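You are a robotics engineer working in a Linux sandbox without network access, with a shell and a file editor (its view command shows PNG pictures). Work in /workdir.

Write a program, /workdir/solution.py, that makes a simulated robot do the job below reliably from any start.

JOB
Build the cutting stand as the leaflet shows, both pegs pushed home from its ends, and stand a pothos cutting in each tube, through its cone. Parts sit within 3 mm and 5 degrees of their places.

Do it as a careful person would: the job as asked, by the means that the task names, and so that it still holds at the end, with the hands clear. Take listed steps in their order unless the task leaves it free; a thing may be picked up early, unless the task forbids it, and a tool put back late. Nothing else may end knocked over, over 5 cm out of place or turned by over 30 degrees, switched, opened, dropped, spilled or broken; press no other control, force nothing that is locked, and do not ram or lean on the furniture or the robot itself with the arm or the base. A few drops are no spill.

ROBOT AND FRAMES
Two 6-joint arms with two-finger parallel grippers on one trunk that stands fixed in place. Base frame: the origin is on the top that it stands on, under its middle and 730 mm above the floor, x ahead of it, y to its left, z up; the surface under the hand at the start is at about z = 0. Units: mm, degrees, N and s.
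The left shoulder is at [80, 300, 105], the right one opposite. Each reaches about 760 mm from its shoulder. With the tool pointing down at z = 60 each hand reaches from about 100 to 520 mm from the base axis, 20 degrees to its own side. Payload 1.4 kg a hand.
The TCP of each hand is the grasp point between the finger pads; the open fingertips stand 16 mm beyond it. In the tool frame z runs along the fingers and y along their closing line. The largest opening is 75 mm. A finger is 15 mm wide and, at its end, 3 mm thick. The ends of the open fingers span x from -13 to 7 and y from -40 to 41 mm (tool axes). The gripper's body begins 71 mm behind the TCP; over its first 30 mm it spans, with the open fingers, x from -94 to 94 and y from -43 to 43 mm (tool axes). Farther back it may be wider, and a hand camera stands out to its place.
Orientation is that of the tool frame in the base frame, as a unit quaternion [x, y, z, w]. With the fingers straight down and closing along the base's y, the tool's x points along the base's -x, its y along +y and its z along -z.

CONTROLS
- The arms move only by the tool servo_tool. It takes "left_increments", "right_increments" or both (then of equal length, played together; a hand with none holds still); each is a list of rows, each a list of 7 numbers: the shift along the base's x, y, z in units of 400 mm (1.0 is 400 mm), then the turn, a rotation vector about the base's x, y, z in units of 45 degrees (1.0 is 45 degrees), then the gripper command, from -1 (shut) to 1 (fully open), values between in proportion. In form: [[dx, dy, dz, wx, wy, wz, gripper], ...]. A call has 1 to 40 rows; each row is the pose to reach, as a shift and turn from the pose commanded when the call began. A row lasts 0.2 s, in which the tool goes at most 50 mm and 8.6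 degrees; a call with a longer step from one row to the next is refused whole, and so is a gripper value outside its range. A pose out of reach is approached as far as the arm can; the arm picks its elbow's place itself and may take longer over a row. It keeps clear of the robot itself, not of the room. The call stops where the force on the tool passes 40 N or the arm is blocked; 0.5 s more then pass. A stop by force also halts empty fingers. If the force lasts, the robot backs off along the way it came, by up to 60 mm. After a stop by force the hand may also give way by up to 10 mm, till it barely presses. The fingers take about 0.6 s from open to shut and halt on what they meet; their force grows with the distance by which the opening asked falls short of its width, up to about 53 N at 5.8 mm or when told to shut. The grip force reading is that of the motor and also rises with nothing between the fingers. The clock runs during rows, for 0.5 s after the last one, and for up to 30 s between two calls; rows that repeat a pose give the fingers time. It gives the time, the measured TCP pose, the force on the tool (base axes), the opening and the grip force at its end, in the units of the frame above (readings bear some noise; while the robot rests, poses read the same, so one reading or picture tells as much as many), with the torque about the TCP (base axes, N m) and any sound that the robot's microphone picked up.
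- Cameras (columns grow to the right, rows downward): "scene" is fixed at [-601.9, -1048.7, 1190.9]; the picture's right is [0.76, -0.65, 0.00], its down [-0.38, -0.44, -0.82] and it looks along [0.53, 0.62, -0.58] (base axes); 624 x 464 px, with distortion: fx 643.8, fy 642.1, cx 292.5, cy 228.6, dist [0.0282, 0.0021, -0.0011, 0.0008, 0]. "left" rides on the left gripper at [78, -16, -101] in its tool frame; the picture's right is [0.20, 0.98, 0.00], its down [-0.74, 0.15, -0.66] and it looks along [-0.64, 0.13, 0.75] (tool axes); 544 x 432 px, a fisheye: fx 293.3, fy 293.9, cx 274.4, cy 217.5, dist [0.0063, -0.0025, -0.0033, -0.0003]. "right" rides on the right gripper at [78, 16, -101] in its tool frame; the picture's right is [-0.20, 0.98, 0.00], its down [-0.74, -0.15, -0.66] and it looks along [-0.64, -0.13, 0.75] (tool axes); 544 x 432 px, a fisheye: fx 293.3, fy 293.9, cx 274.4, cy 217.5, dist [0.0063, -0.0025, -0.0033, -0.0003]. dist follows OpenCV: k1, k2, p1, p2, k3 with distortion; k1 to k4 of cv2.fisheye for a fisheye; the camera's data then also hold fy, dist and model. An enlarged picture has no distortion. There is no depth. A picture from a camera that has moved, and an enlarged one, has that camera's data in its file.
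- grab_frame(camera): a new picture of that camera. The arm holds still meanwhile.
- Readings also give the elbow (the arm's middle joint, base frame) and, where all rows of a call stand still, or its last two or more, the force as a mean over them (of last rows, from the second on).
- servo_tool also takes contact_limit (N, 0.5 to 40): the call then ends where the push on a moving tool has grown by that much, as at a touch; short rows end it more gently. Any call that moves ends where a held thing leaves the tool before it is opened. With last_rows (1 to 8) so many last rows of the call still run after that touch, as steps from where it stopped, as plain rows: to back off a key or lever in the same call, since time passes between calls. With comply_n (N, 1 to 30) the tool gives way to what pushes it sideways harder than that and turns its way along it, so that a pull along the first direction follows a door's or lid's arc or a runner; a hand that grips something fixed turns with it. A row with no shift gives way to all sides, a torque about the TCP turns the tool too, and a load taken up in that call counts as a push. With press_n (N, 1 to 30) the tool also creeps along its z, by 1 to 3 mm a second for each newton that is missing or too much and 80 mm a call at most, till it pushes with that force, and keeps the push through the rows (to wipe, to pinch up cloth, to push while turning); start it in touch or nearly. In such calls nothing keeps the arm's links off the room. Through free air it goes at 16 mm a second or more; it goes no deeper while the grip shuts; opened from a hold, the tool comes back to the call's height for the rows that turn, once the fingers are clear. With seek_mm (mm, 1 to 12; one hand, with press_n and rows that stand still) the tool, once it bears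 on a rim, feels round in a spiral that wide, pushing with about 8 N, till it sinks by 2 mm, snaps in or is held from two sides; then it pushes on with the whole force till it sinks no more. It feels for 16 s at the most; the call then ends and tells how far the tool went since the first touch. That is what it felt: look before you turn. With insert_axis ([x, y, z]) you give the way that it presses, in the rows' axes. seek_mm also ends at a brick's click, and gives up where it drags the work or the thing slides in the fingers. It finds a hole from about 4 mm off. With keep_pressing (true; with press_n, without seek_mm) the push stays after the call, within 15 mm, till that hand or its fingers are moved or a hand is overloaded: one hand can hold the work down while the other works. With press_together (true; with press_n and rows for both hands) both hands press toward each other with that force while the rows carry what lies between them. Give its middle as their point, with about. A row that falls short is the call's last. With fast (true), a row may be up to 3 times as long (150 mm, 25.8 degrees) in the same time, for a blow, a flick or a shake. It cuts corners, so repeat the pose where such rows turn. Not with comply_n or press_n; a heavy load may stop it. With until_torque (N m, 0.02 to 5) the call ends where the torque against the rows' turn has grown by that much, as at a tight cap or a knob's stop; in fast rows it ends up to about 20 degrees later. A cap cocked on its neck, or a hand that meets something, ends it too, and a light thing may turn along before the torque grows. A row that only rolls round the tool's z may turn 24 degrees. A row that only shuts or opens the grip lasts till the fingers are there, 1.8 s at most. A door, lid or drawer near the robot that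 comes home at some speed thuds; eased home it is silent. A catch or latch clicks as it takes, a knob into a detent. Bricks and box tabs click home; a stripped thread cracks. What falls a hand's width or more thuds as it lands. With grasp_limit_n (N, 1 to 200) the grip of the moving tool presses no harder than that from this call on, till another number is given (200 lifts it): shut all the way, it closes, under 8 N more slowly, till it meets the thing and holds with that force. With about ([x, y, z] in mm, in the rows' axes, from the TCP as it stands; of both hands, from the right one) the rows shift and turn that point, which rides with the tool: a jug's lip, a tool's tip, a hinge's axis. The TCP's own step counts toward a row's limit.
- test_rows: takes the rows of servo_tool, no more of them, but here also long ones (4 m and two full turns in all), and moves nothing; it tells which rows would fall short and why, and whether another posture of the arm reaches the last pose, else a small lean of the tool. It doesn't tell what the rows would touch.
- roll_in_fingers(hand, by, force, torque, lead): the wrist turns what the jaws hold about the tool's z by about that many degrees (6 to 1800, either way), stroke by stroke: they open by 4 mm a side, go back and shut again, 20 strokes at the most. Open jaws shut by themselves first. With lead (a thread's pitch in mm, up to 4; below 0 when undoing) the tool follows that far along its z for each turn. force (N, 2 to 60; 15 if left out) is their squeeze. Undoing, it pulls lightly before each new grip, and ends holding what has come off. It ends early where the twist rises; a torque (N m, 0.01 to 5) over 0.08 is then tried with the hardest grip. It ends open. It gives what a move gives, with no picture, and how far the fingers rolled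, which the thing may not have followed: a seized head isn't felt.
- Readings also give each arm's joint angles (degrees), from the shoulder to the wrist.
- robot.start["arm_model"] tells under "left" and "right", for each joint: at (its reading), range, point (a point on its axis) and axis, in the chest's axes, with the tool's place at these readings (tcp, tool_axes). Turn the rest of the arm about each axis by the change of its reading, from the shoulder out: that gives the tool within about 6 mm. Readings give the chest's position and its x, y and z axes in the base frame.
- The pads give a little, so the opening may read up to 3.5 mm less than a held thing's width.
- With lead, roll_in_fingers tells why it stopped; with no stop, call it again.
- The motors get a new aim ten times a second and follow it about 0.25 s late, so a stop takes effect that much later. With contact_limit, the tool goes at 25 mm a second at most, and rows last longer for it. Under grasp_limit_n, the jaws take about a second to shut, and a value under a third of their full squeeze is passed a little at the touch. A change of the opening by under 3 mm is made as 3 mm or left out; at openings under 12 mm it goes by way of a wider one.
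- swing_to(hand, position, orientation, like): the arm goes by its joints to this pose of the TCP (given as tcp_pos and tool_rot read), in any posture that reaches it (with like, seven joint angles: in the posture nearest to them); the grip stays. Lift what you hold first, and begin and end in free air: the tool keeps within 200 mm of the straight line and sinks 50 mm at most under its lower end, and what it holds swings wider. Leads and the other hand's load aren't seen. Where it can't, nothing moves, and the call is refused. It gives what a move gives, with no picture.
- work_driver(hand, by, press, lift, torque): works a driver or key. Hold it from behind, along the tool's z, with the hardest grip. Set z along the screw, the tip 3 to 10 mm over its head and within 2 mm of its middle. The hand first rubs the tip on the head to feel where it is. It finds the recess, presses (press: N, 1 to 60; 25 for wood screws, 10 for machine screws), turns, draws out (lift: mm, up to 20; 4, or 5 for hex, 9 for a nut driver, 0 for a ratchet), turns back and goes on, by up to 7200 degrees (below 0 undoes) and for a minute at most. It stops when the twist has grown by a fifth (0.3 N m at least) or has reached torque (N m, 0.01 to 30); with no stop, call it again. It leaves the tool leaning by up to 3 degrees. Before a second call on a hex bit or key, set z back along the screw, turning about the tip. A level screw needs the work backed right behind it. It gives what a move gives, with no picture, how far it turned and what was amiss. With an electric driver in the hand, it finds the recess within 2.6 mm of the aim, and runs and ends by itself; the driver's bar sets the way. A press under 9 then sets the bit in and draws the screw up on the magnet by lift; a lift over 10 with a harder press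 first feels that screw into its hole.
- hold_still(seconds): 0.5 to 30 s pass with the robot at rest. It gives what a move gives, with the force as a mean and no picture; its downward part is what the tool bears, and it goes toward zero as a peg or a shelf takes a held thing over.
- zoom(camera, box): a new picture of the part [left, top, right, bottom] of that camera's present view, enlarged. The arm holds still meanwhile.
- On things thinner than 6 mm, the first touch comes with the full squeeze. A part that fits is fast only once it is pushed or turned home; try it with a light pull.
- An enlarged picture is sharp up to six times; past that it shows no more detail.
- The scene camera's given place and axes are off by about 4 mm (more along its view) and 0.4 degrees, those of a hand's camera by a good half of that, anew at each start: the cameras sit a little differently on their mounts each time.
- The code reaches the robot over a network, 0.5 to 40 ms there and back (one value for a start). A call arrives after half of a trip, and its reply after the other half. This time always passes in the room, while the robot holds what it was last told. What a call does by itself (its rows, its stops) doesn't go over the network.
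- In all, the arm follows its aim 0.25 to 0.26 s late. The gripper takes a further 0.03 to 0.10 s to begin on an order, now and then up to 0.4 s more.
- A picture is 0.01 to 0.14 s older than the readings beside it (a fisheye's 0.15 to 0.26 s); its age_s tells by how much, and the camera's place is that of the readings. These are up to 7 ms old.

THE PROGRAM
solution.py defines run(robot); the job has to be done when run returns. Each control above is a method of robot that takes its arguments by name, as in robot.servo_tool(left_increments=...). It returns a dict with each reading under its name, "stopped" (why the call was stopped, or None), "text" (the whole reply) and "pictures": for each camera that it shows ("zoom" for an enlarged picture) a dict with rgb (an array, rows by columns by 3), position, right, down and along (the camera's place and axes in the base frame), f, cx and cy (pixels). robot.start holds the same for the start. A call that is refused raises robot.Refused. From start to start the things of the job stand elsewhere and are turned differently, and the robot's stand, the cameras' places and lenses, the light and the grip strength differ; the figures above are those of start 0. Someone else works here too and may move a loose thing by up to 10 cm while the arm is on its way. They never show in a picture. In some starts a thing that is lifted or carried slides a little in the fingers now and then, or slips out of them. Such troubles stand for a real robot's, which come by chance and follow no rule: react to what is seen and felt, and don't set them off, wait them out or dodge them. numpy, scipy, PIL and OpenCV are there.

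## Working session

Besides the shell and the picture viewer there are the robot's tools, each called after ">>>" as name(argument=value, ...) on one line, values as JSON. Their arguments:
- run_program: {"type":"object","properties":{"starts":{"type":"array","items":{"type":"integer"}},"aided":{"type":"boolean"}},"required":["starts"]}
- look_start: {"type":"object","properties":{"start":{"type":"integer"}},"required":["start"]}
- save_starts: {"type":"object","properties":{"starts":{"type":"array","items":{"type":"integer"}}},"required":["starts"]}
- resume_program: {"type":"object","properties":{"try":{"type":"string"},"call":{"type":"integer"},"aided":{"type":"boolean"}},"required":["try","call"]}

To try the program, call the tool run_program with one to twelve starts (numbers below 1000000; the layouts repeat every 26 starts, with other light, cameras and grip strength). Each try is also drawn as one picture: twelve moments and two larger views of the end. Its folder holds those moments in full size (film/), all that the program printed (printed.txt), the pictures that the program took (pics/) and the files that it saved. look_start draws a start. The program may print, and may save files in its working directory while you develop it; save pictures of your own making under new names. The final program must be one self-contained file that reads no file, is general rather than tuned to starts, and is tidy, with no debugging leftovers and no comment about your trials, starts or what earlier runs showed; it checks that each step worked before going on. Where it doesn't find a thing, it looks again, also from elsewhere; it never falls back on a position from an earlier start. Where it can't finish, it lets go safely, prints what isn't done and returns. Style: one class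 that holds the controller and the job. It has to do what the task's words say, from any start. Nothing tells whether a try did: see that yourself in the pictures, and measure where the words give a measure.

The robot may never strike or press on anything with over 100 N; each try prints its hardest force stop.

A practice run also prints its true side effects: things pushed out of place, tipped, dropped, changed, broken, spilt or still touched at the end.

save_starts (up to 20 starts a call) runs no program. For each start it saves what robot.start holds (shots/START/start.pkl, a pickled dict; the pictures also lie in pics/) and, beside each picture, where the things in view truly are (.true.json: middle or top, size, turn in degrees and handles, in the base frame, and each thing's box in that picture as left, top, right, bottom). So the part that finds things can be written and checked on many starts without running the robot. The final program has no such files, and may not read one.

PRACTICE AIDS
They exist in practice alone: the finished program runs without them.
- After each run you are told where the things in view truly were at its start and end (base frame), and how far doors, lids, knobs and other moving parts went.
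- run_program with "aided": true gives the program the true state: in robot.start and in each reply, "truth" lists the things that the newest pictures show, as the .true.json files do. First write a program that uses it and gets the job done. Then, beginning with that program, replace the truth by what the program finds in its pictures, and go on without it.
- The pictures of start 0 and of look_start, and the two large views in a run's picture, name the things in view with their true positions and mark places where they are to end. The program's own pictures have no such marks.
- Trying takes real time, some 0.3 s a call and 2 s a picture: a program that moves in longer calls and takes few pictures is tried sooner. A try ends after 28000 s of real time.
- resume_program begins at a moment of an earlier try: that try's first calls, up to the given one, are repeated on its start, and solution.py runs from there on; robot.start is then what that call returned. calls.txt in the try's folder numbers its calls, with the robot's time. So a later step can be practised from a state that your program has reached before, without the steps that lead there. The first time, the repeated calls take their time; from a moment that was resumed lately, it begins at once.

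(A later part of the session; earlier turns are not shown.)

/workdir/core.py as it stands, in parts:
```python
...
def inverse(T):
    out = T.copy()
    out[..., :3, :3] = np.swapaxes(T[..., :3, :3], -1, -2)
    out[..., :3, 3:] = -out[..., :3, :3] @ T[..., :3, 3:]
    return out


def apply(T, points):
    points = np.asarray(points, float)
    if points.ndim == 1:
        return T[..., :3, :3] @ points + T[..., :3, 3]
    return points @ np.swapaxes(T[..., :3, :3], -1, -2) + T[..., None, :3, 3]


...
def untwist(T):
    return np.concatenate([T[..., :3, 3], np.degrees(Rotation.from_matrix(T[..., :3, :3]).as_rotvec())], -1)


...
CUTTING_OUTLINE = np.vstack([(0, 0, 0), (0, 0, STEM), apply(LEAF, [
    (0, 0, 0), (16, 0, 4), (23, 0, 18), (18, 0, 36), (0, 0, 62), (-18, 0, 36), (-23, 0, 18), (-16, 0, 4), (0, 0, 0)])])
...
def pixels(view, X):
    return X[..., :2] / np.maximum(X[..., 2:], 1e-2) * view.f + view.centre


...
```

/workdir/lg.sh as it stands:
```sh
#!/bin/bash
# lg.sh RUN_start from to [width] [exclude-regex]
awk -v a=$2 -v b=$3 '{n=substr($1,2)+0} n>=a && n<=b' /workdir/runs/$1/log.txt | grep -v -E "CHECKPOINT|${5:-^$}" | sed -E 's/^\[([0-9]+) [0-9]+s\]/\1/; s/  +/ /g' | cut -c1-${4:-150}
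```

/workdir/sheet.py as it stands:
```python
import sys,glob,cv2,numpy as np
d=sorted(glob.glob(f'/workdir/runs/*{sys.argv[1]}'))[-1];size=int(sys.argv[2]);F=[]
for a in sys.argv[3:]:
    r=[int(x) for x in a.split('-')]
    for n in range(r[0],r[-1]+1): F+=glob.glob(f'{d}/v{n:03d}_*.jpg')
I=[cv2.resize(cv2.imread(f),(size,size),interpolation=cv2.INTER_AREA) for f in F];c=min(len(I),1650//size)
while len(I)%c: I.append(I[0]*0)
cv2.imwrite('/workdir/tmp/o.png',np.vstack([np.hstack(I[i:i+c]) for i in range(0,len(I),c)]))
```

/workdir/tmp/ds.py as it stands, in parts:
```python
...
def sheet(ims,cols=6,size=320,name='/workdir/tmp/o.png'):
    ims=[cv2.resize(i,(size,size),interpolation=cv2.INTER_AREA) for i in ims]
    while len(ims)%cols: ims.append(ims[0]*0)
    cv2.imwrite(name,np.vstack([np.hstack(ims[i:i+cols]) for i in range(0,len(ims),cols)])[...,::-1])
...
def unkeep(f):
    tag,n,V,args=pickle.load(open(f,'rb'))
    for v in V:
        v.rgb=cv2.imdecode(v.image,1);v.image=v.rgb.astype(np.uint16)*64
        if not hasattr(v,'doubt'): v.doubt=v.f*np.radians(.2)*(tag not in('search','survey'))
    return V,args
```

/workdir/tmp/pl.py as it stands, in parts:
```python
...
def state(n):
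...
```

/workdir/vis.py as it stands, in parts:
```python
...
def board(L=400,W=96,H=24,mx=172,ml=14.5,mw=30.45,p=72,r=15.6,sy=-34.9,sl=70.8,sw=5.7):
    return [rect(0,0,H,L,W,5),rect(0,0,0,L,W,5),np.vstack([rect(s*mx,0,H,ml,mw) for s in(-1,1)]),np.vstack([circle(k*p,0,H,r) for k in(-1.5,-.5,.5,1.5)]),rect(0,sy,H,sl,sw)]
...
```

```bash
cd /workdir && sed -n 712,790p runs/036_start232/log.txt | cut -c1-220; cat dev_x.py dev_p.py dev_c.py | head -150
```

```text
[1223 3068s] set_fingers left 22 -> 21.3 force 0.0
[1225 3071s] settle True [ 0.5  0.3 -0.1] rot [-0.1  0.2 -0.2]
[1226 3072s] fit_cutting 6 pic 301 score 0.94 [ 2.1 -1.1  0.4 -0.   0.4  3. ] (356.2,462.6,3.0 yaw -124.5 tilt 91.1)
[1230 3080s] settle True [-0.3  0.6 -0.2] rot [ 0.1 -0.1  0. ]
[1232 3083s] settle True [-0.1  0.2 -0.3] rot [0.  0.1 0. ]
[1234 3086s] set_fingers left 4.7 -> 5.6 force 0.1
[1235 3087s] set_fingers left 8.57297201828477 -> 9.1 force 0.1
[1236 3088s] set_fingers left 4.7 -> 5.6 force 0.0
[1237 3089s] set_fingers left 11.464466480784344 -> 11.5 force 0.1
[1238 3095s] set_fingers left 4.7 -> 5.2 force 1.1
[1239 3096s] set_fingers left 10.246774917114134 -> 10.1 force 0.1
[1240 3097s] REPLY servo_tool tcp [250.2, 549.4, 20.4] [156.1, -582.9, 378.7] {'grasp_limit_n': 200} stopped in row 4 (left hand): the held thing left the tool; the commanded pose is now the measured one ['stopped in row
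[1240 3097s] set_fingers left 4.7 -> 4.9 force 2.9
[1241 3098s] set_fingers left 11.908457715636812 -> 11.9 force 0.0
[1242 3099s] set_fingers left 4.7 -> 5.6 force 0.1
[1243 3100s] set_fingers left 11.367709175835856 -> 11.5 force 0.0
[1244 3101s] set_fingers left 4.7 -> 5.6 force 0.0
[1245 3102s] set_fingers left 9.640043266991512 -> 9.1 force 0.1
[1246 3103s] set_fingers left 4.7 -> 5.6 force 0.1
[1247 3104s] set_fingers left 10.83999583233927 -> 10.5 force 0.1
[1248 3110s] set_fingers left 4.7 -> 5.2 force 1.3
[1249 3111s] set_fingers left 9.385571107422313 -> 10.1 force 0.1
[1250 3112s] set_fingers left 4.4 -> 4.5 force 3.4
[1252 3115s] fit_cutting 1 pic 302 score 0.48 [ 0.   0.  -1.1 -0.   1.4  1.4] (355.2,459.2,38.8 yaw -123.0 tilt 92.6)
[1252 3115s] green_share 1.00 marks 8
[1255 3130s] settle True [-0.2  0.6 -0.9] rot [0.1 0.  0.2]
[1266 3158s] fit_cutting 3 pic 305 score 0.56 [-0.4  2.9 -0.6 -0.3 -1.6 -4.7] (389.3,174.8,152.7 yaw 51.8 tilt 1.7)
[1266 3158s] green_share 0.72 marks 29
[1266 3160s] locate stand 3 pic 308 share 0.70 n 1106 moved [-0.8 -0.1  0.1  0.   0.   0. ] (385.7,137.3,0.1 yaw -90.1 tilt 0.1)
[1271 3183s] settle False [ 0.1  1.2 -1.5  0.4  0.9 -1.5] rot [0.2 0.2 0. ]
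[1272 3218s] left_to_go 50.3 [17.8 23.6 50.3  8.1 -7.9 -2.4] F [-0.3, 2.8, 8.6] w 5.2
[1273 3235s] left_to_go 77.4 [23.4 17.1 77.4  5.7 -7.  -5. ] F [0.5, -0.8, 3.5] w 5.9
[1274 3249s] left_to_go 81.4 [13.9  6.9 81.4  1.8 -2.9 -6.1] F [1.1, -1.1, -1.0] w 6.6
[1275 3263s] left_to_go 83.7 [16.1  7.1 83.7  1.5 -2.8 -6.1] F [1.0, 0.0, 0.2] w 6.3
[1276 3277s] left_to_go 84.8 [14.7  4.4 84.8  1.4 -2.6 -6. ] F [0.0, -0.5, -0.8] w 6.3
[1277 3292s] left_to_go 85.2 [ 8.5  0.2 85.2  0.9 -1.7 -5.7] F [1.5, -1.7, 0.3] w 6.3
[1278 3305s] left_to_go 84.7 [ 5.   1.7 84.7  0.6 -1.2 -5.7] F [0.4, -1.2, -0.6] w 6.3
[1279 3316s] left_to_go 84.4 [10.9  6.8 84.4  1.  -1.6 -6.2] F [0.4, -0.6, -0.1] w 5.9
[1280 3327s] left_to_go 85.8 [15.5  5.5 85.8  1.1 -2.1 -6.2] F [-0.3, -1.3, 0.0] w 5.6
[1281 3339s] left_to_go 84.2 [ 9.8 -0.3 84.2  0.7 -1.5 -5.7] F [1.1, -0.5, -0.1] w 5.6
[1282 3350s] left_to_go 82.5 [ 1.8 -3.3 82.5  0.2 -0.6 -5.2] F [0.1, -0.9, -0.6] w 5.6
[1283 3362s] left_to_go 79.5 [-4.2  0.8 79.5 -0.1 -0.1 -4.6] F [0.3, -0.3, -1.1] w 5.2
[1284 3370s] REPLY servo_tool tcp [384.3, 152.3, 254.5] [157.5, -583.9, 376.9] {} stopped in row 4 (left hand): the held thing left the tool; the commanded pose is now the measured one ['stopped in row 4 (left hand): the
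[1285 3377s] left_to_go 86.8 [15.9 11.2 86.8  2.2 -3.1 -6. ] F [0.4, -0.7, 0.6] w 1.8
[1286 3391s] offset cutting21 gap 2.2 aside 0.8
[1287 3398s] set_fingers left 22 -> 22.4 force 0.1
[1287 3398s] === TROUBLE the cutting slipped out of the left hand ['g', 'mount', 'lower_in', 'stir', 'wiggle', 'command', 'lose']
[1288 3403s] CHECKPOINT cutting call 1288 232_3160.5
[1300 3451s] locate stand 4 pic 312 share 0.61 n 2345 moved [ 0.7  0.3  0.1 -0.1 -0.1 -0.2] (386.0,136.6,0.1 yaw -90.3 tilt 0.1)
[1300 3451s] fit_cutting 4 pic 316 score 0.45 [ 0.5  4.1 -7.6  3.5 -0.3 -3.2] (378.6,175.9,15.4 yaw 136.2 tilt 4.1)
[1300 3451s] fit_cutting 4 pic 320 score 0.45 [-0.2  1.4  2.   1.  -0.4 -7.5] (391.5,176.9,25.4 yaw 142.7 tilt 6.2)
[1300 3451s] fit_cutting 4 pic 324 score 0.44 [ 0.4  2.5  2.2  1.7 -0.5 -7.7] (388.7,178.6,25.5 yaw 136.3 tilt 5.9)
[1300 3451s] green_share 0.65 marks 41
[1300 3451s] offset cutting21 gap -7.7 aside 8.3
[1300 3451s] find_lost === cutting21 SEATED host board (378.6,175.9,15.4 yaw 136.2 tilt 4.1)
[1302 3459s] === END [] sim 3198.3 cpu 297.287343258
def run(robot):
    b = begin(robot)
    try:
        kind, seats = next((k, s) for k, s in STEPS if b.free_seats(k, s))
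        m = next(filter(None, b.options(kind, b.free_seats(kind, seats)))); h = m.hand; hover = ENTRIES[kind].depth + 12
        assert b.take(m)
        feel = b.feel_in; N = [0]
        def trial(m, err):
            err = b.rng.uniform(-1.5, 1.5, 2); r = feel(m, err); N[0] += 1; log('RESULT', r, err); return r and N[0] >= 10
        b.feel_in = trial
        for _ in range(3):
            if b.insert(m): break
        b.let_go(h, m.part.opening, m.way_out)
        P = apply(b.board.T @ STEPS[0][1][1], grid((-20, 20), (-30, 30), (5, 110)))
        for v in b.close_views(h, P, 2, [], steep=12): save(v, [], 'side')
    except Exception: log(traceback.format_exc()); print('crash')
def run(robot):
    b = begin(robot)
    last = {}
    tool = R.r.servo_tool
    class Wrap:
        def __getattr__(s, k): return getattr(robot, k)
        def servo_tool(s, **kw):
            last.clear(); last.update(kw); t = R.t
            rep = tool(**kw); n = len(next(iter(kw.values())))
            log('rows', n, 'took', rep['time_s'] - t)
            if rep['time_s'] - t < 0.2 * n:
                print(R.n, n, rep['stopped'], rep['text'], np.array(next(iter(kw.values())))[:4].round(4).tolist(), [(a.read, a.spring) for a in b.arms.values()]); raise Abort
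            if R.n > 160: raise Abort
            return rep
    R.r = Wrap()
    try: b.work()
    except Abort: pass
STARTS = [104, 108, 112, 111, 113, 130, 134, 138, 131]
PROT = {'L5': [(22, 5), (0, 5)], 'L3': [(22, 3), (0, 3)], 'P4': [(22, 200), (4.0, 200)], 'P8-3.5': [(22, 200), (8, 200), (3.5, 200)],
        'P1.5': [(22, 200), (1.5, 200)], 'L9': [(22, 9), (0, 9)]}
PLAN = [('L5', 'P4', 'P8-3.5'), ('L3', 'P4', 'P1.5'), ('L5', 'P8-3.5', 'L9'), ('L9', 'L3', 'P1.5'), ('L5', 'P4', 'P1.5'),
        ('L3', 'P8-3.5', 'L9'), ('L5', 'P4', 'P8-3.5'), ('L3', 'P1.5', 'L9'), ('L5', 'L3', 'P8-3.5')]
def run(robot):
    b = begin(robot); b.survey(); b.searching = False
    plan = list(PLAN[STARTS.index(START)]); plan.insert(2, 'mix')
    out = open('grips.txt', 'w', buffering=1); rng = np.random.default_rng(START)
    def ask(h, a, limit, moving=False):
        t = R.t; b.arms[h].asked = a; g = 2 * a / 75 - 1
        rows = [[0, 0, (0.3 * (k % 2 == 0) / 400) * moving, 0, 0, 0, g] for k in range(4)]
        b.take_reply(b.robot.servo_tool(**{h + '_increments': rows}, grasp_limit_n=limit))
        return f"{a:.1f} {limit} {int(moving)} {b.arms[h].opening} {b.reply[h + '_finger_force']} {R.t - t:.1f} {int(bool(b.reply['stopped']))}"
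    for t in sorted(b.loose('cutting'), key=lambda t: t.T[0, 3]):
        try:
            if b.lying_on(t): continue
            b.measured(t)
            m = b.cheapest(b.plan_direct(t, s) for s in STEPS['cutting'][1:3]) or b.plan_aside(t)
            if not m: log('=== no move'); continue
            h, arm = m.hand, b.arms[m.hand]; name = plan.pop(0)
            log('=== take', t.serial, name, desc(b, m))
            b.hover(m, t.T @ m.grip); b.find_again(h, t); b.close_in(m, t.T @ m.grip)
            forces = []
            for k in range(90 if name == 'mix' else 12):
                if name == 'mix':
                    limit = int(rng.choice([200, 200, 7])); s = float(rng.choice([22, 15, 12, 9, 7.5]))
                    r = [ask(h, s, limit), ask(h, float(rng.uniform(1, 4.6)), limit, rng.random() < 0.35)]
                else: r = [ask(h, *p) for p in PROT[name]]
                print(name, ' | '.join(r), file=out); forces.append(round(b.reply[h + '_finger_force']))
            ask(h, 22, 200); b.let_go(h, 22, m.take.way)
            print(name, apply(t.T, (0, 25, 112))[:2].round(), forces if name != 'mix' else '')
        except RuntimeError as x:
            log('=== TROUBLE', x); print(x); t.lost = False
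    b.finish()
```

```bash
cd /workdir && python3 sheet.py 036_start232 500 302-305 313-316; grep -n "take cutting" runs/036_start232/log.txt | cut -c1-220
```

```text
51:[191 487s] === take cutting22 (408.0,555.7,5.3 yaw -0.6 tilt 90.9) left[0] cost 8.6 RELAY (170.9,439.9,5.6 yaw 144.0 tilt 90.0) tcp [-11.   8. 142.] lean 90 a [ 11.  23. 104.  54.  -1. 103.]
503:[833 2106s] === take cutting22 (169.3,441.6,6.2 yaw 144.0 tilt 91.2) left[0] cost 5.8 seat 108 tcp [-10.   9. 142.] lean 90 a [52. 27. 98. 57. -1. -1.]
537:[903 2272s] === take cutting20 (353.3,562.5,2.7 yaw 131.9 tilt 84.2) left[0] cost 4.5 seat 36 tcp [ -4.   1. 142.] lean 90 a [ 64.  40.  76.  50.   5. -45.]
589:[994 2497s] === take cutting21 (117.2,585.8,3.5 yaw -50.1 tilt 84.6) left[1] cost 9.7 seat -36 tcp [-12.   8. 164.] lean 60 a [ 32. -13. 144.  59. -37. -50.]
604:[1035 2573s] === take cutting23 (534.1,610.0,2.7 yaw -128.6 tilt 79.2) left[0] cost 10.4 RELAY (237.5,600.9,5.0 yaw -148.3 tilt 79.0) tcp [ 12.  -3. 127.] lean 105 a [20. 62. 41. 39. -2. 49.]
634:[1083 2699s] === take cutting23 (535.0,614.5,2.7 yaw -128.6 tilt 79.3) left[0] cost 11.1 RELAY (186.5,615.8,5.3 yaw -144.2 tilt 79.0) tcp [  5.   0. 141.] lean 105 a [ 16.  57.  61.  13. -13.  52.]
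658:[1128 2805s] === take cutting23 (187.1,613.6,2.7 yaw -141.1 tilt 79.4) left[0] cost 4.5 seat -108 tcp [  4.  -4. 143.] lean 75 a [ 34.  19. 106.  57.  -5.  74.]
688:[1181 2954s] === take cutting21 (131.9,583.3,4.6 yaw -9.1 tilt 90.7) left[1] cost 21.2 RELAY (357.1,461.8,5.0 yaw -125.3 tilt 90.0) tcp [ -9.  10. 115.] lean 90 a [ 73.  -5. 135.  50.  -1.  -7.]
711:[1222 3055s] === take cutting21 (356.6,462.5,4.8 yaw -125.1 tilt 90.8) left[0] cost 18.2 seat -36 tcp [-10.   9. 142.] lean 90 a [ 62.  14. 115.  52.  -0. -82.]
```

View /workdir/tmp/o.png

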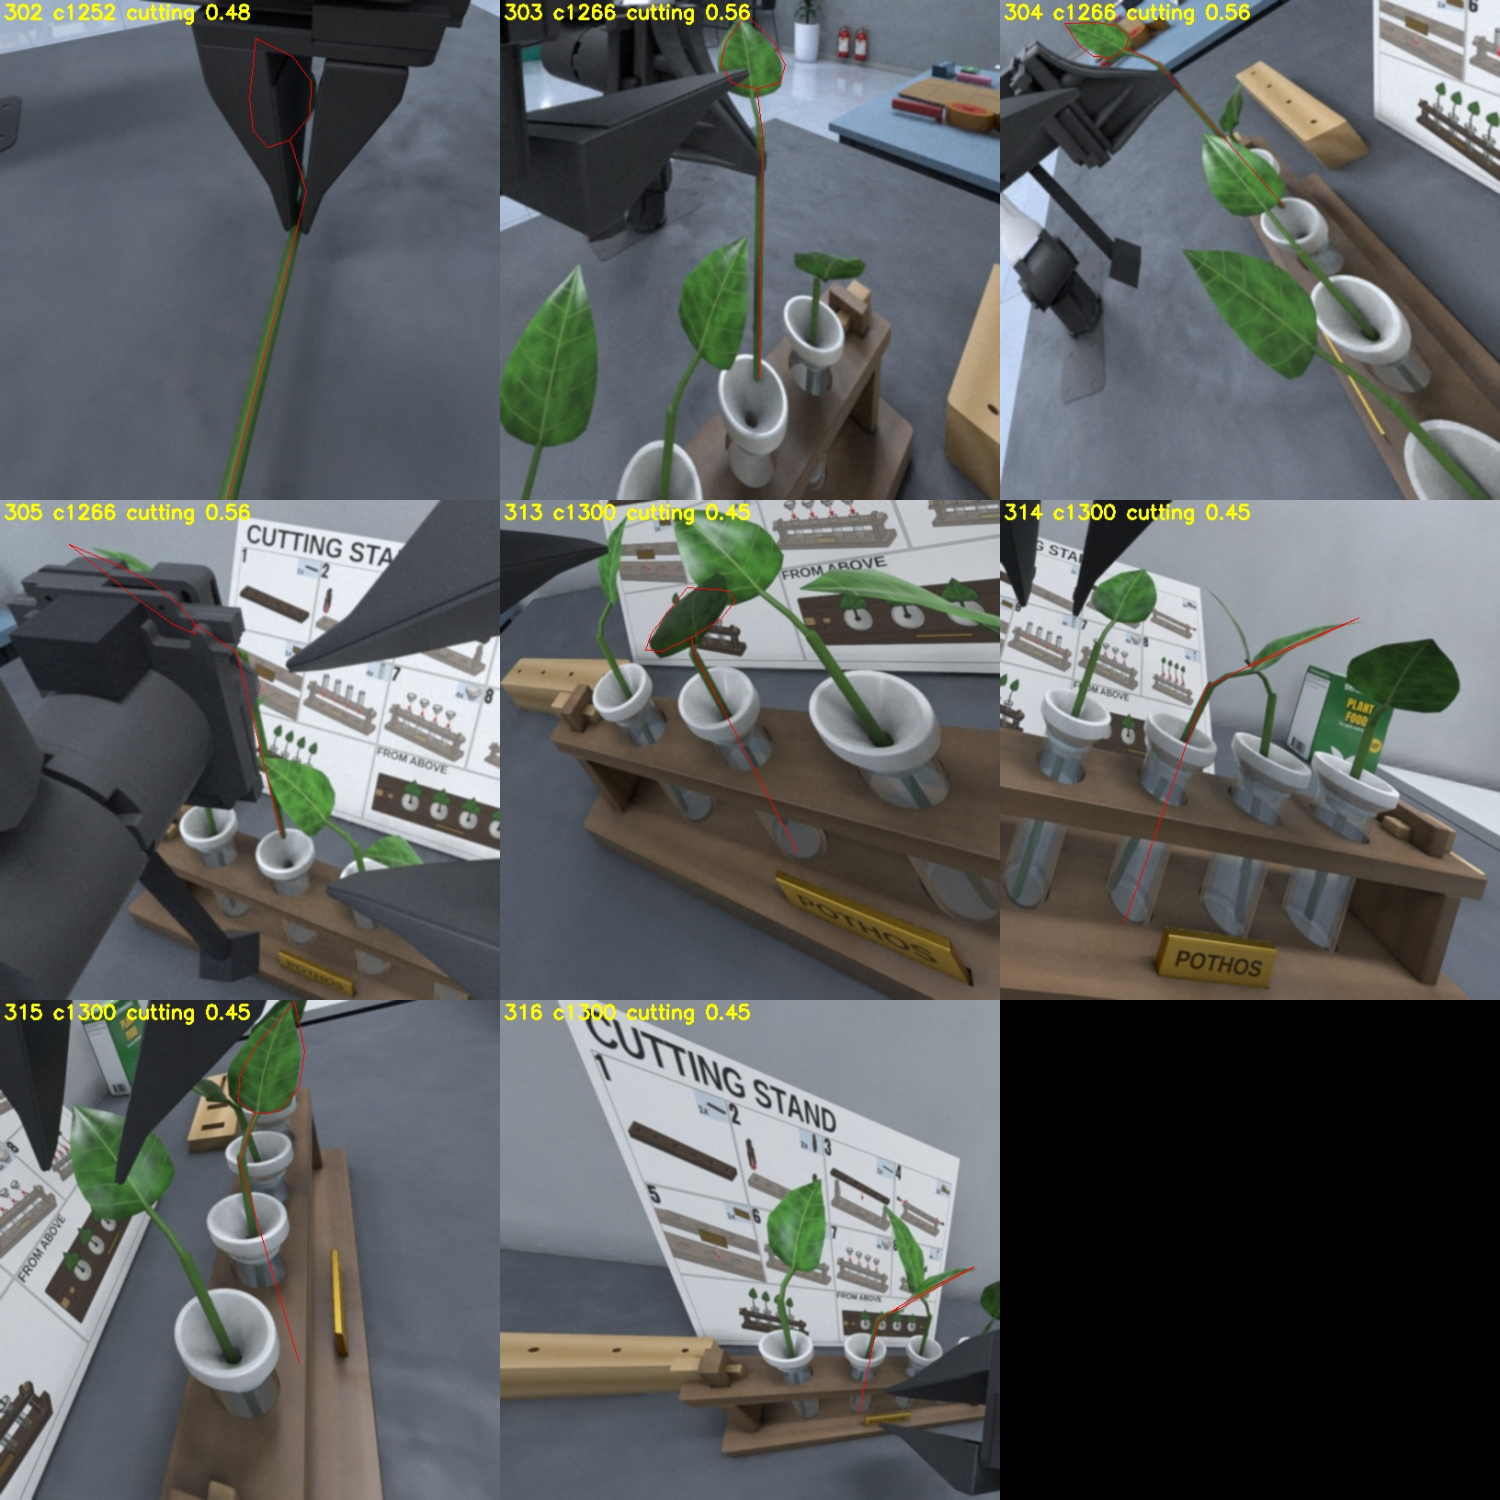

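```bash
cd /workdir && grep CHECKPOINT runs/036_start232/log.txt | tail -3; sed -n 560,588p runs/036_start232/log.txt | cut -c1-200; cd tmp; cat > u6.py <<'E'
from pl import *
b=state(sys.argv[1]);V,args=unkeep(sys.argv[2]);ims=[]
for v in V:
    im=v.rgb.copy()
    for t in b.things:
        if t.kind=='cutting' and t.seat is not None:
            cv2.polylines(im,[pixels(v,apply(inverse(v.C)@t.T,CUTTING_OUTLINE)).astype(np.int32)],False,(255,0,0),1)
    ims.append(im)
sheet(ims,3,520)
for t in b.things:
    if t.kind=='cutting': print(t.serial,t.seat is not None and t.seat[0,3],untwist(inverse(b.board.T)@t.T),apply(inverse(b.board.T)@t.T,(0,57,229)))
E
python3 u6.py $(grep CHECKPOINT ../runs/036_start232/log.txt | tail -2 | head -1 | awk '{print $NF}') ../runs/036_start232/k305.pkl
```

```text
[1208 3012s] CHECKPOINT cutting call 1208 232_2945.9
[1222 3030s] CHECKPOINT cutting call 1222 232_2971.0
[1288 3403s] CHECKPOINT cutting call 1288 232_3160.5
[931 2319s] set_fingers left 10.591760059351989 -> 10.1 force 0.1
[932 2321s] set_fingers left 4.4 -> 4.9 force 0.5
[933 2322s] set_fingers left 9.21710481408971 -> 9.4 force 0.1
[934 2324s] set_fingers left 4.4 -> 4.9 force 0.4
[935 2325s] set_fingers left 10.778350198620709 -> 10.8 force 0.1
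[936 2326s] REPLY servo_tool tcp [323.3, 700.1, 25.6] [158.0, -587.3, 371.2] {'grasp_limit_n': 200} stopped in row 3 (left hand): the held thing left the tool; the commanded pose is now the measured o
[936 2326s] set_fingers left 4.4 -> 4.5 force 3.8
[938 2329s] fit_cutting 1 pic 222 score 0.48 [ 0.3 -0.5 -1.9  0.  -0.  -4.8] (356.8,560.6,30.6 yaw 74.9 tilt 85.6)
[938 2329s] green_share 1.00 marks 8
[940 2341s] settle False [ 0.1  0.1 -1.5] rot [ 0.1  0.2 -0.1]
[951 2373s] fit_cutting 3 pic 225 score 0.79 [17.3 -1.   3.4  2.4  5.2 41. ] (387.7,97.6,155.2 yaw -1.5 tilt 5.8)
[951 2373s] green_share 0.93 marks 49
[951 2376s] locate stand 3 pic 228 share 0.71 n 1407 moved [-0.7  0.5  0.1  0.  -0.1 -0.1] (386.2,136.8,0.1 yaw -90.1 tilt 0.1)
[956 2398s] settle False [0.8 0.5 0.7 0.8 0.4 0.7] rot [ 0.1 -0.   0.2]
[957 2408s] left_to_go 1.4 [ 0.2 -2.3  1.4 -0.3 -0.  40.8] F [-0.2, 0.0, 1.1] w 4.2
[958 2417s] left_to_go 1.7 [-0.2 -1.6  1.7  0.1  0.  40.7] F [-0.3, -0.6, -0.6] w 4.5
[961 2427s] set_fingers left 22 -> 22.4 force 0.1
[963 2431s] settle True [-1.1  0.2  0.1] rot [ 0.   0.1 -0.3]
[963 2431s] mount === cutting20 LOST host board (386.1,100.8,23.2 yaw -42.7 tilt 0.1)
[964 2431s] CHECKPOINT cutting call 964 232_2313.8
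[979 2465s] locate stand 4 pic 232 share 0.70 n 3113 moved [ 0.6  0.4  0.2  0.1  0.1 -0.1] (386.6,136.2,0.2 yaw -90.2 tilt 0.1)
[979 2466s] fit_cutting 4 pic 236 score 0.58 [ 1.5  2.  -3.6  2.  -0.7  3.8] (375.9,91.1,19.8 yaw 11.2 tilt 6.7)
[979 2466s] fit_cutting 4 pic 240 score 0.58 [ 0.2  1.3 -3.5  1.2 -1.2 -0.6] (380.0,95.6,19.8 yaw 8.7 tilt 4.6)
[979 2466s] fit_cutting 4 pic 244 score 0.59 [-0.5  0.2 -3.8  2.2  1.7  7.6] (387.9,95.9,19.5 yaw 9.4 tilt 4.2)
[979 2466s] green_share 0.93 marks 43
[979 2466s] offset cutting20 gap -3.6 aside 4.5
[979 2466s] find_lost === cutting20 SEATED host board (387.9,95.9,19.5 yaw 9.4 tilt 4.2)
[980 2470s] CHECKPOINT cutting call 980 232_2357.6
[994 2495s] fit_cutting 4 pic 248 score 0.91 [-0.7  0.3  0.2 -0.1 -1.  -3.1] (117.2,585.8,3.5 yaw -50.1 tilt 84.6)
20 36.0 [40.3  1.5 19.4 -3.1 -3.7 99.6] [-32.4 -10.9 243.6]
21 False [-325.9  -29.7    4.4   97.2   10.9  -64.9] [-425.6 -240.8   38.9]
22 108.0 [113.9  -4.9  18.3  -5.4  -1.3 141. ] [ 61.4 -47.7 244.4]
23 -108.0 [-100.5   -6.9   20.8   -2.5   -4.   -56.6] [-61.8  40.  248.8]
```

View /workdir/tmp/o.png

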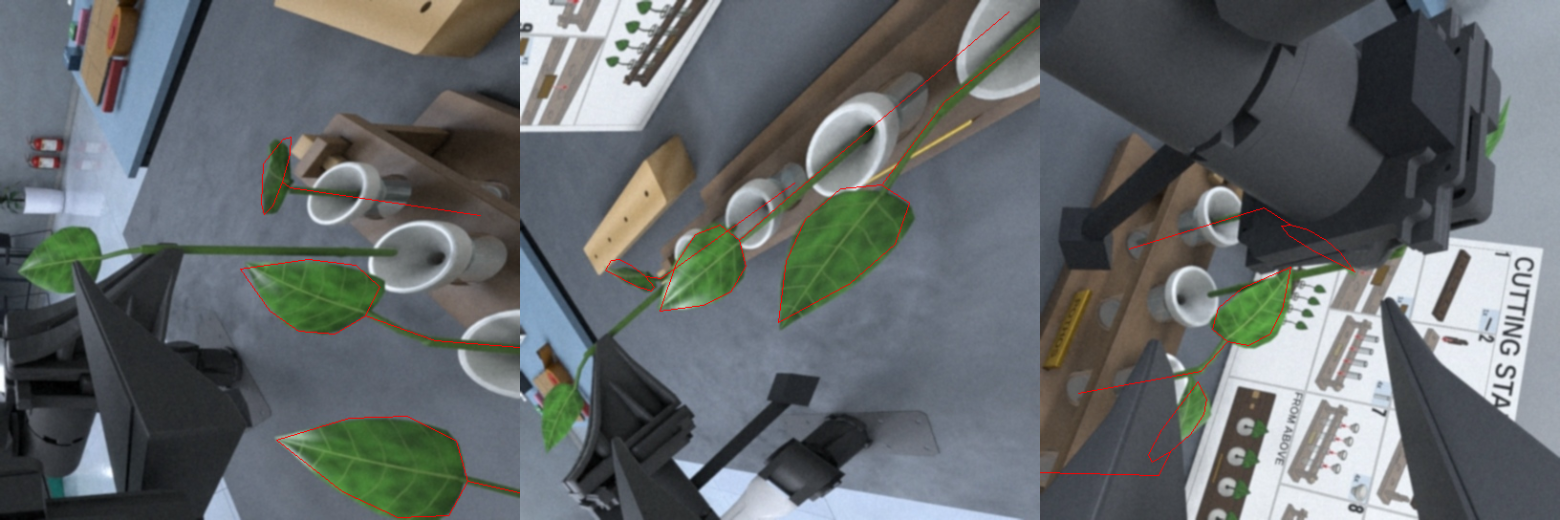

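```bash
cd /workdir && ./lg.sh 036_start219 790 892 210 "set_fingers left [0-9]+\.[0-9]{4}" | head -70
```

```text
791 locate stand 4 pic 175 share 0.69 n 2413 moved [ 0.6 0.7 0.4 0. 0.1 -0.2] (373.7,-41.4,0.4 yaw -91.9 tilt 0.1)
791 fit_cutting 4 pic 179 score 0.62 [-2.3 3.9 -3.5 3.8 1.9 4.1] (374.5,-139.8,19.9 yaw -37.7 tilt 3.1)
791 fit_cutting 4 pic 183 score 0.62 [-0.9 1.6 -3.8 3.1 -0.2 -1.1] (373.7,-138.2,19.7 yaw -37.2 tilt 3.6)
791 fit_cutting 4 pic 187 score 0.62 [ 0.6 4.4 -3.5 4.3 -1.1 -2.3] (371.9,-138.7,19.8 yaw -35.5 tilt 3.3)
791 green_share 1.00 marks 48
791 offset cutting20 gap -3.6 aside 11.8
791 find_lost === cutting20 SEATED host board (373.7,-138.2,19.7 yaw -37.2 tilt 3.6)
804 fit_cutting 4 pic 191 score 0.80 [-0.8 0. -1.5 0.2 0.1 -8.8] (458.1,244.2,3.6 yaw -104.1 tilt 1.9)
804 === take cutting23 (458.1,244.2,3.6 yaw -104.1 tilt 1.9) left[0] cost 4.0 seat 36 tcp [ -3. -5. 145.] lean 60 a [ 5. -1. 116. 19. 39. 29.]
805 set_fingers left 22 -> 21.5 force 0.1
807 settle False [-1.1 -0.6 -0.1] rot [-0.1 0.1 -0.1]
808 fit_cutting 6 pic 192 score 0.81 [ 0.6 -0. 1. -0.7 -0.4 4.2] (457.0,243.2,4.6 yaw -99.9 tilt 2.5)
810 settle True [ 0. 0.7 -0.7] rot [-0.1 0.3 0.1]
814 settle False [ 0.9 0.4 -0.7] rot [-0. 0. 0.1]
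815 set_fingers left 4.7 -> 4.4 force 1.0
817 set_fingers left 4.7 -> 5.5 force 0.0
819 set_fingers left 4.7 -> 5.2 force 0.1
821 set_fingers left 4.7 -> 4.8 force 1.4
823 set_fingers left 4.7 -> 4.8 force 0.2
825 set_fingers left 4.7 -> 5.2 force 0.0
827 set_fingers left 4.7 -> 4.4 force 1.3
829 set_fingers left 4.7 -> 4.4 force 2.7
831 set_fingers left 4.4 -> 4.8 force 0.1
833 set_fingers left 4.4 -> 4.8 force 0.4
835 set_fingers left 4.4 -> 4.4 force 4.4
837 fit_cutting 1 pic 193 score 0.58 [ 0.2 -0.2 -4.5 0.2 -21.6 11.3] (500.8,212.2,62.6 yaw -94.1 tilt 19.4)
837 green_share 1.00 marks 13
839 settle True [ 1. -0.4 -0.4] rot [ 0.5 -0.3 -0.2]
850 fit_cutting 3 pic 196 score 0.62 [ 1.1 1.5 2.8 0.3 0.2 -20.6] (375.3,-76.7,156.7 yaw -113.9 tilt 0.9)
850 green_share 0.79 marks 42
850 locate stand 3 pic 199 share 0.69 n 1187 moved [-0.8 -0.2 -0.1 -0.1 -0. -0.1] (373.6,-40.6,-0.1 yaw -91.9 tilt 0.1)
854 settle True [ 0.5 -0.9 0.4 0.2 -0.7 0.4] rot [-0.1 -0.1 0.1]
855 left_to_go 3.0 [ -0.3 -1.2 3. -0. -0.1 -20.8] F [-0.5, -0.6, 1.2] w 4.1
856 left_to_go 0.9 [ -1.3 -2. 0.9 -0.2 0.1 -20.9] F [-1.1, 1.9, -1.4] w 4.1
859 set_fingers left 22 -> 22.2 force 0.0
861 settle True [-0.5 0.5 -0.6] rot [0.2 0. 0. ]
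861 mount === cutting23 LOST host board (372.4,-76.6,23.0 yaw -93.2 tilt 0.1)
875 locate stand 4 pic 203 share 0.58 n 2164 moved [ 0.8 -0.1 0.5 -0.1 -0. 0.3] (373.5,-41.4,0.5 yaw -91.6 tilt 0.1)
875 fit_cutting 4 pic 207 score 0.58 [-0.5 1.3 -3.4 2.4 0.6 4.1] (371.8,-70.7,20.2 yaw -98.4 tilt 4.2)
875 fit_cutting 4 pic 211 score 0.58 [ 1.7 2.2 -3. 2.9 -2.9 1. ] (370.6,-65.7,20.5 yaw -95.6 tilt 6.0)
875 fit_cutting 4 pic 215 score 0.58 [-0.5 3.1 -3.3 2.2 -1.2 -3. ] (370.7,-68.0,20.4 yaw -96.7 tilt 5.2)
875 green_share 0.91 marks 47
875 offset cutting23 gap -3.0 aside 11.9
875 find_lost === cutting23 SEATED host board (370.6,-65.7,20.5 yaw -95.6 tilt 6.0)
888 fit_cutting 4 pic 219 score 0.90 [ 0.4 0.7 -0.1 -0.3 0.2 -3.9] (680.0,352.8,2.6 yaw 173.2 tilt 85.0)
888 === take cutting22 (680.0,352.8,2.7 yaw 173.2 tilt 85.0) left[0] cost 5.8 seat -36 tcp [ -8. 6. 147.] lean 60 a [19. 42. 78. 27. 19. 81.]
889 set_fingers left 22 -> 22.2 force 0.0
891 settle False [-2.2 -0.8 0. ] rot [-0.5 0.4 0.1]
892 fit_cutting 6 pic 220 score 0.92 [ 0. -0.1 -0.4 0. 0.2 0.8] (680.3,352.5,2.9 yaw 177.5 tilt 85.2)
```

```bash
cd /workdir && ls runs/03[01]*/grips.txt; cat runs/03[01]*/printed.txt | cut -c1-150; cat runs/03[01]*/grips.txt | awk '{print $1}' | sort | uniq -c; cat tmp/gr.py | head -40
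```

```text
import glob,collections,numpy as np
rows=[]
for f in sorted(glob.glob('/workdir/runs/029_*/grips.txt')):
    st=f.split('start')[1][:3]; seq=collections.OrderedDict()
    for l in open(f):
        name,rest=l.split(' ',1); parts=[list(map(float,p.split())) for p in rest.split('|')]
        seq.setdefault(name,[]).append(parts)
        if name=='mix': rows.append([int(st)]+parts[0]+parts[1])
    for k,v in seq.items():
        if k[0]=='L' or k=='P1.5': print(st,k,' '.join(f'{p[-1][3]:.1f}/{p[-1][4]:.0f}/{p[-1][5]:.1f}' for p in v))
R=np.array(rows); np.save('/workdir/tmp/mix.npy',R)
hi=R[:,12]>35
print(len(R),hi.sum())
for name,col,vals in (('start',0,np.unique(R[:,0])),('from',1,(22,15,12,9,7.5)),('limit',2,(200,7)),('moving',10,(0,1))):
    print(name,[(v,int((hi&(R[:,col]==v)).sum()),int((R[:,col]==v).sum())) for v in vals])
for lo in np.arange(1,4.6,.4):
    m=(R[:,8]>=lo)&(R[:,8]<lo+.4); print(f'{lo:.1f}',hi[m].sum(),m.sum(),'contact',(R[m,12]>1.5).sum())ls: cannot access 'runs/03[01]*/grips.txt': No such file or directory
cat: 'runs/03[01]*/grips.txt': No such file or directory
```

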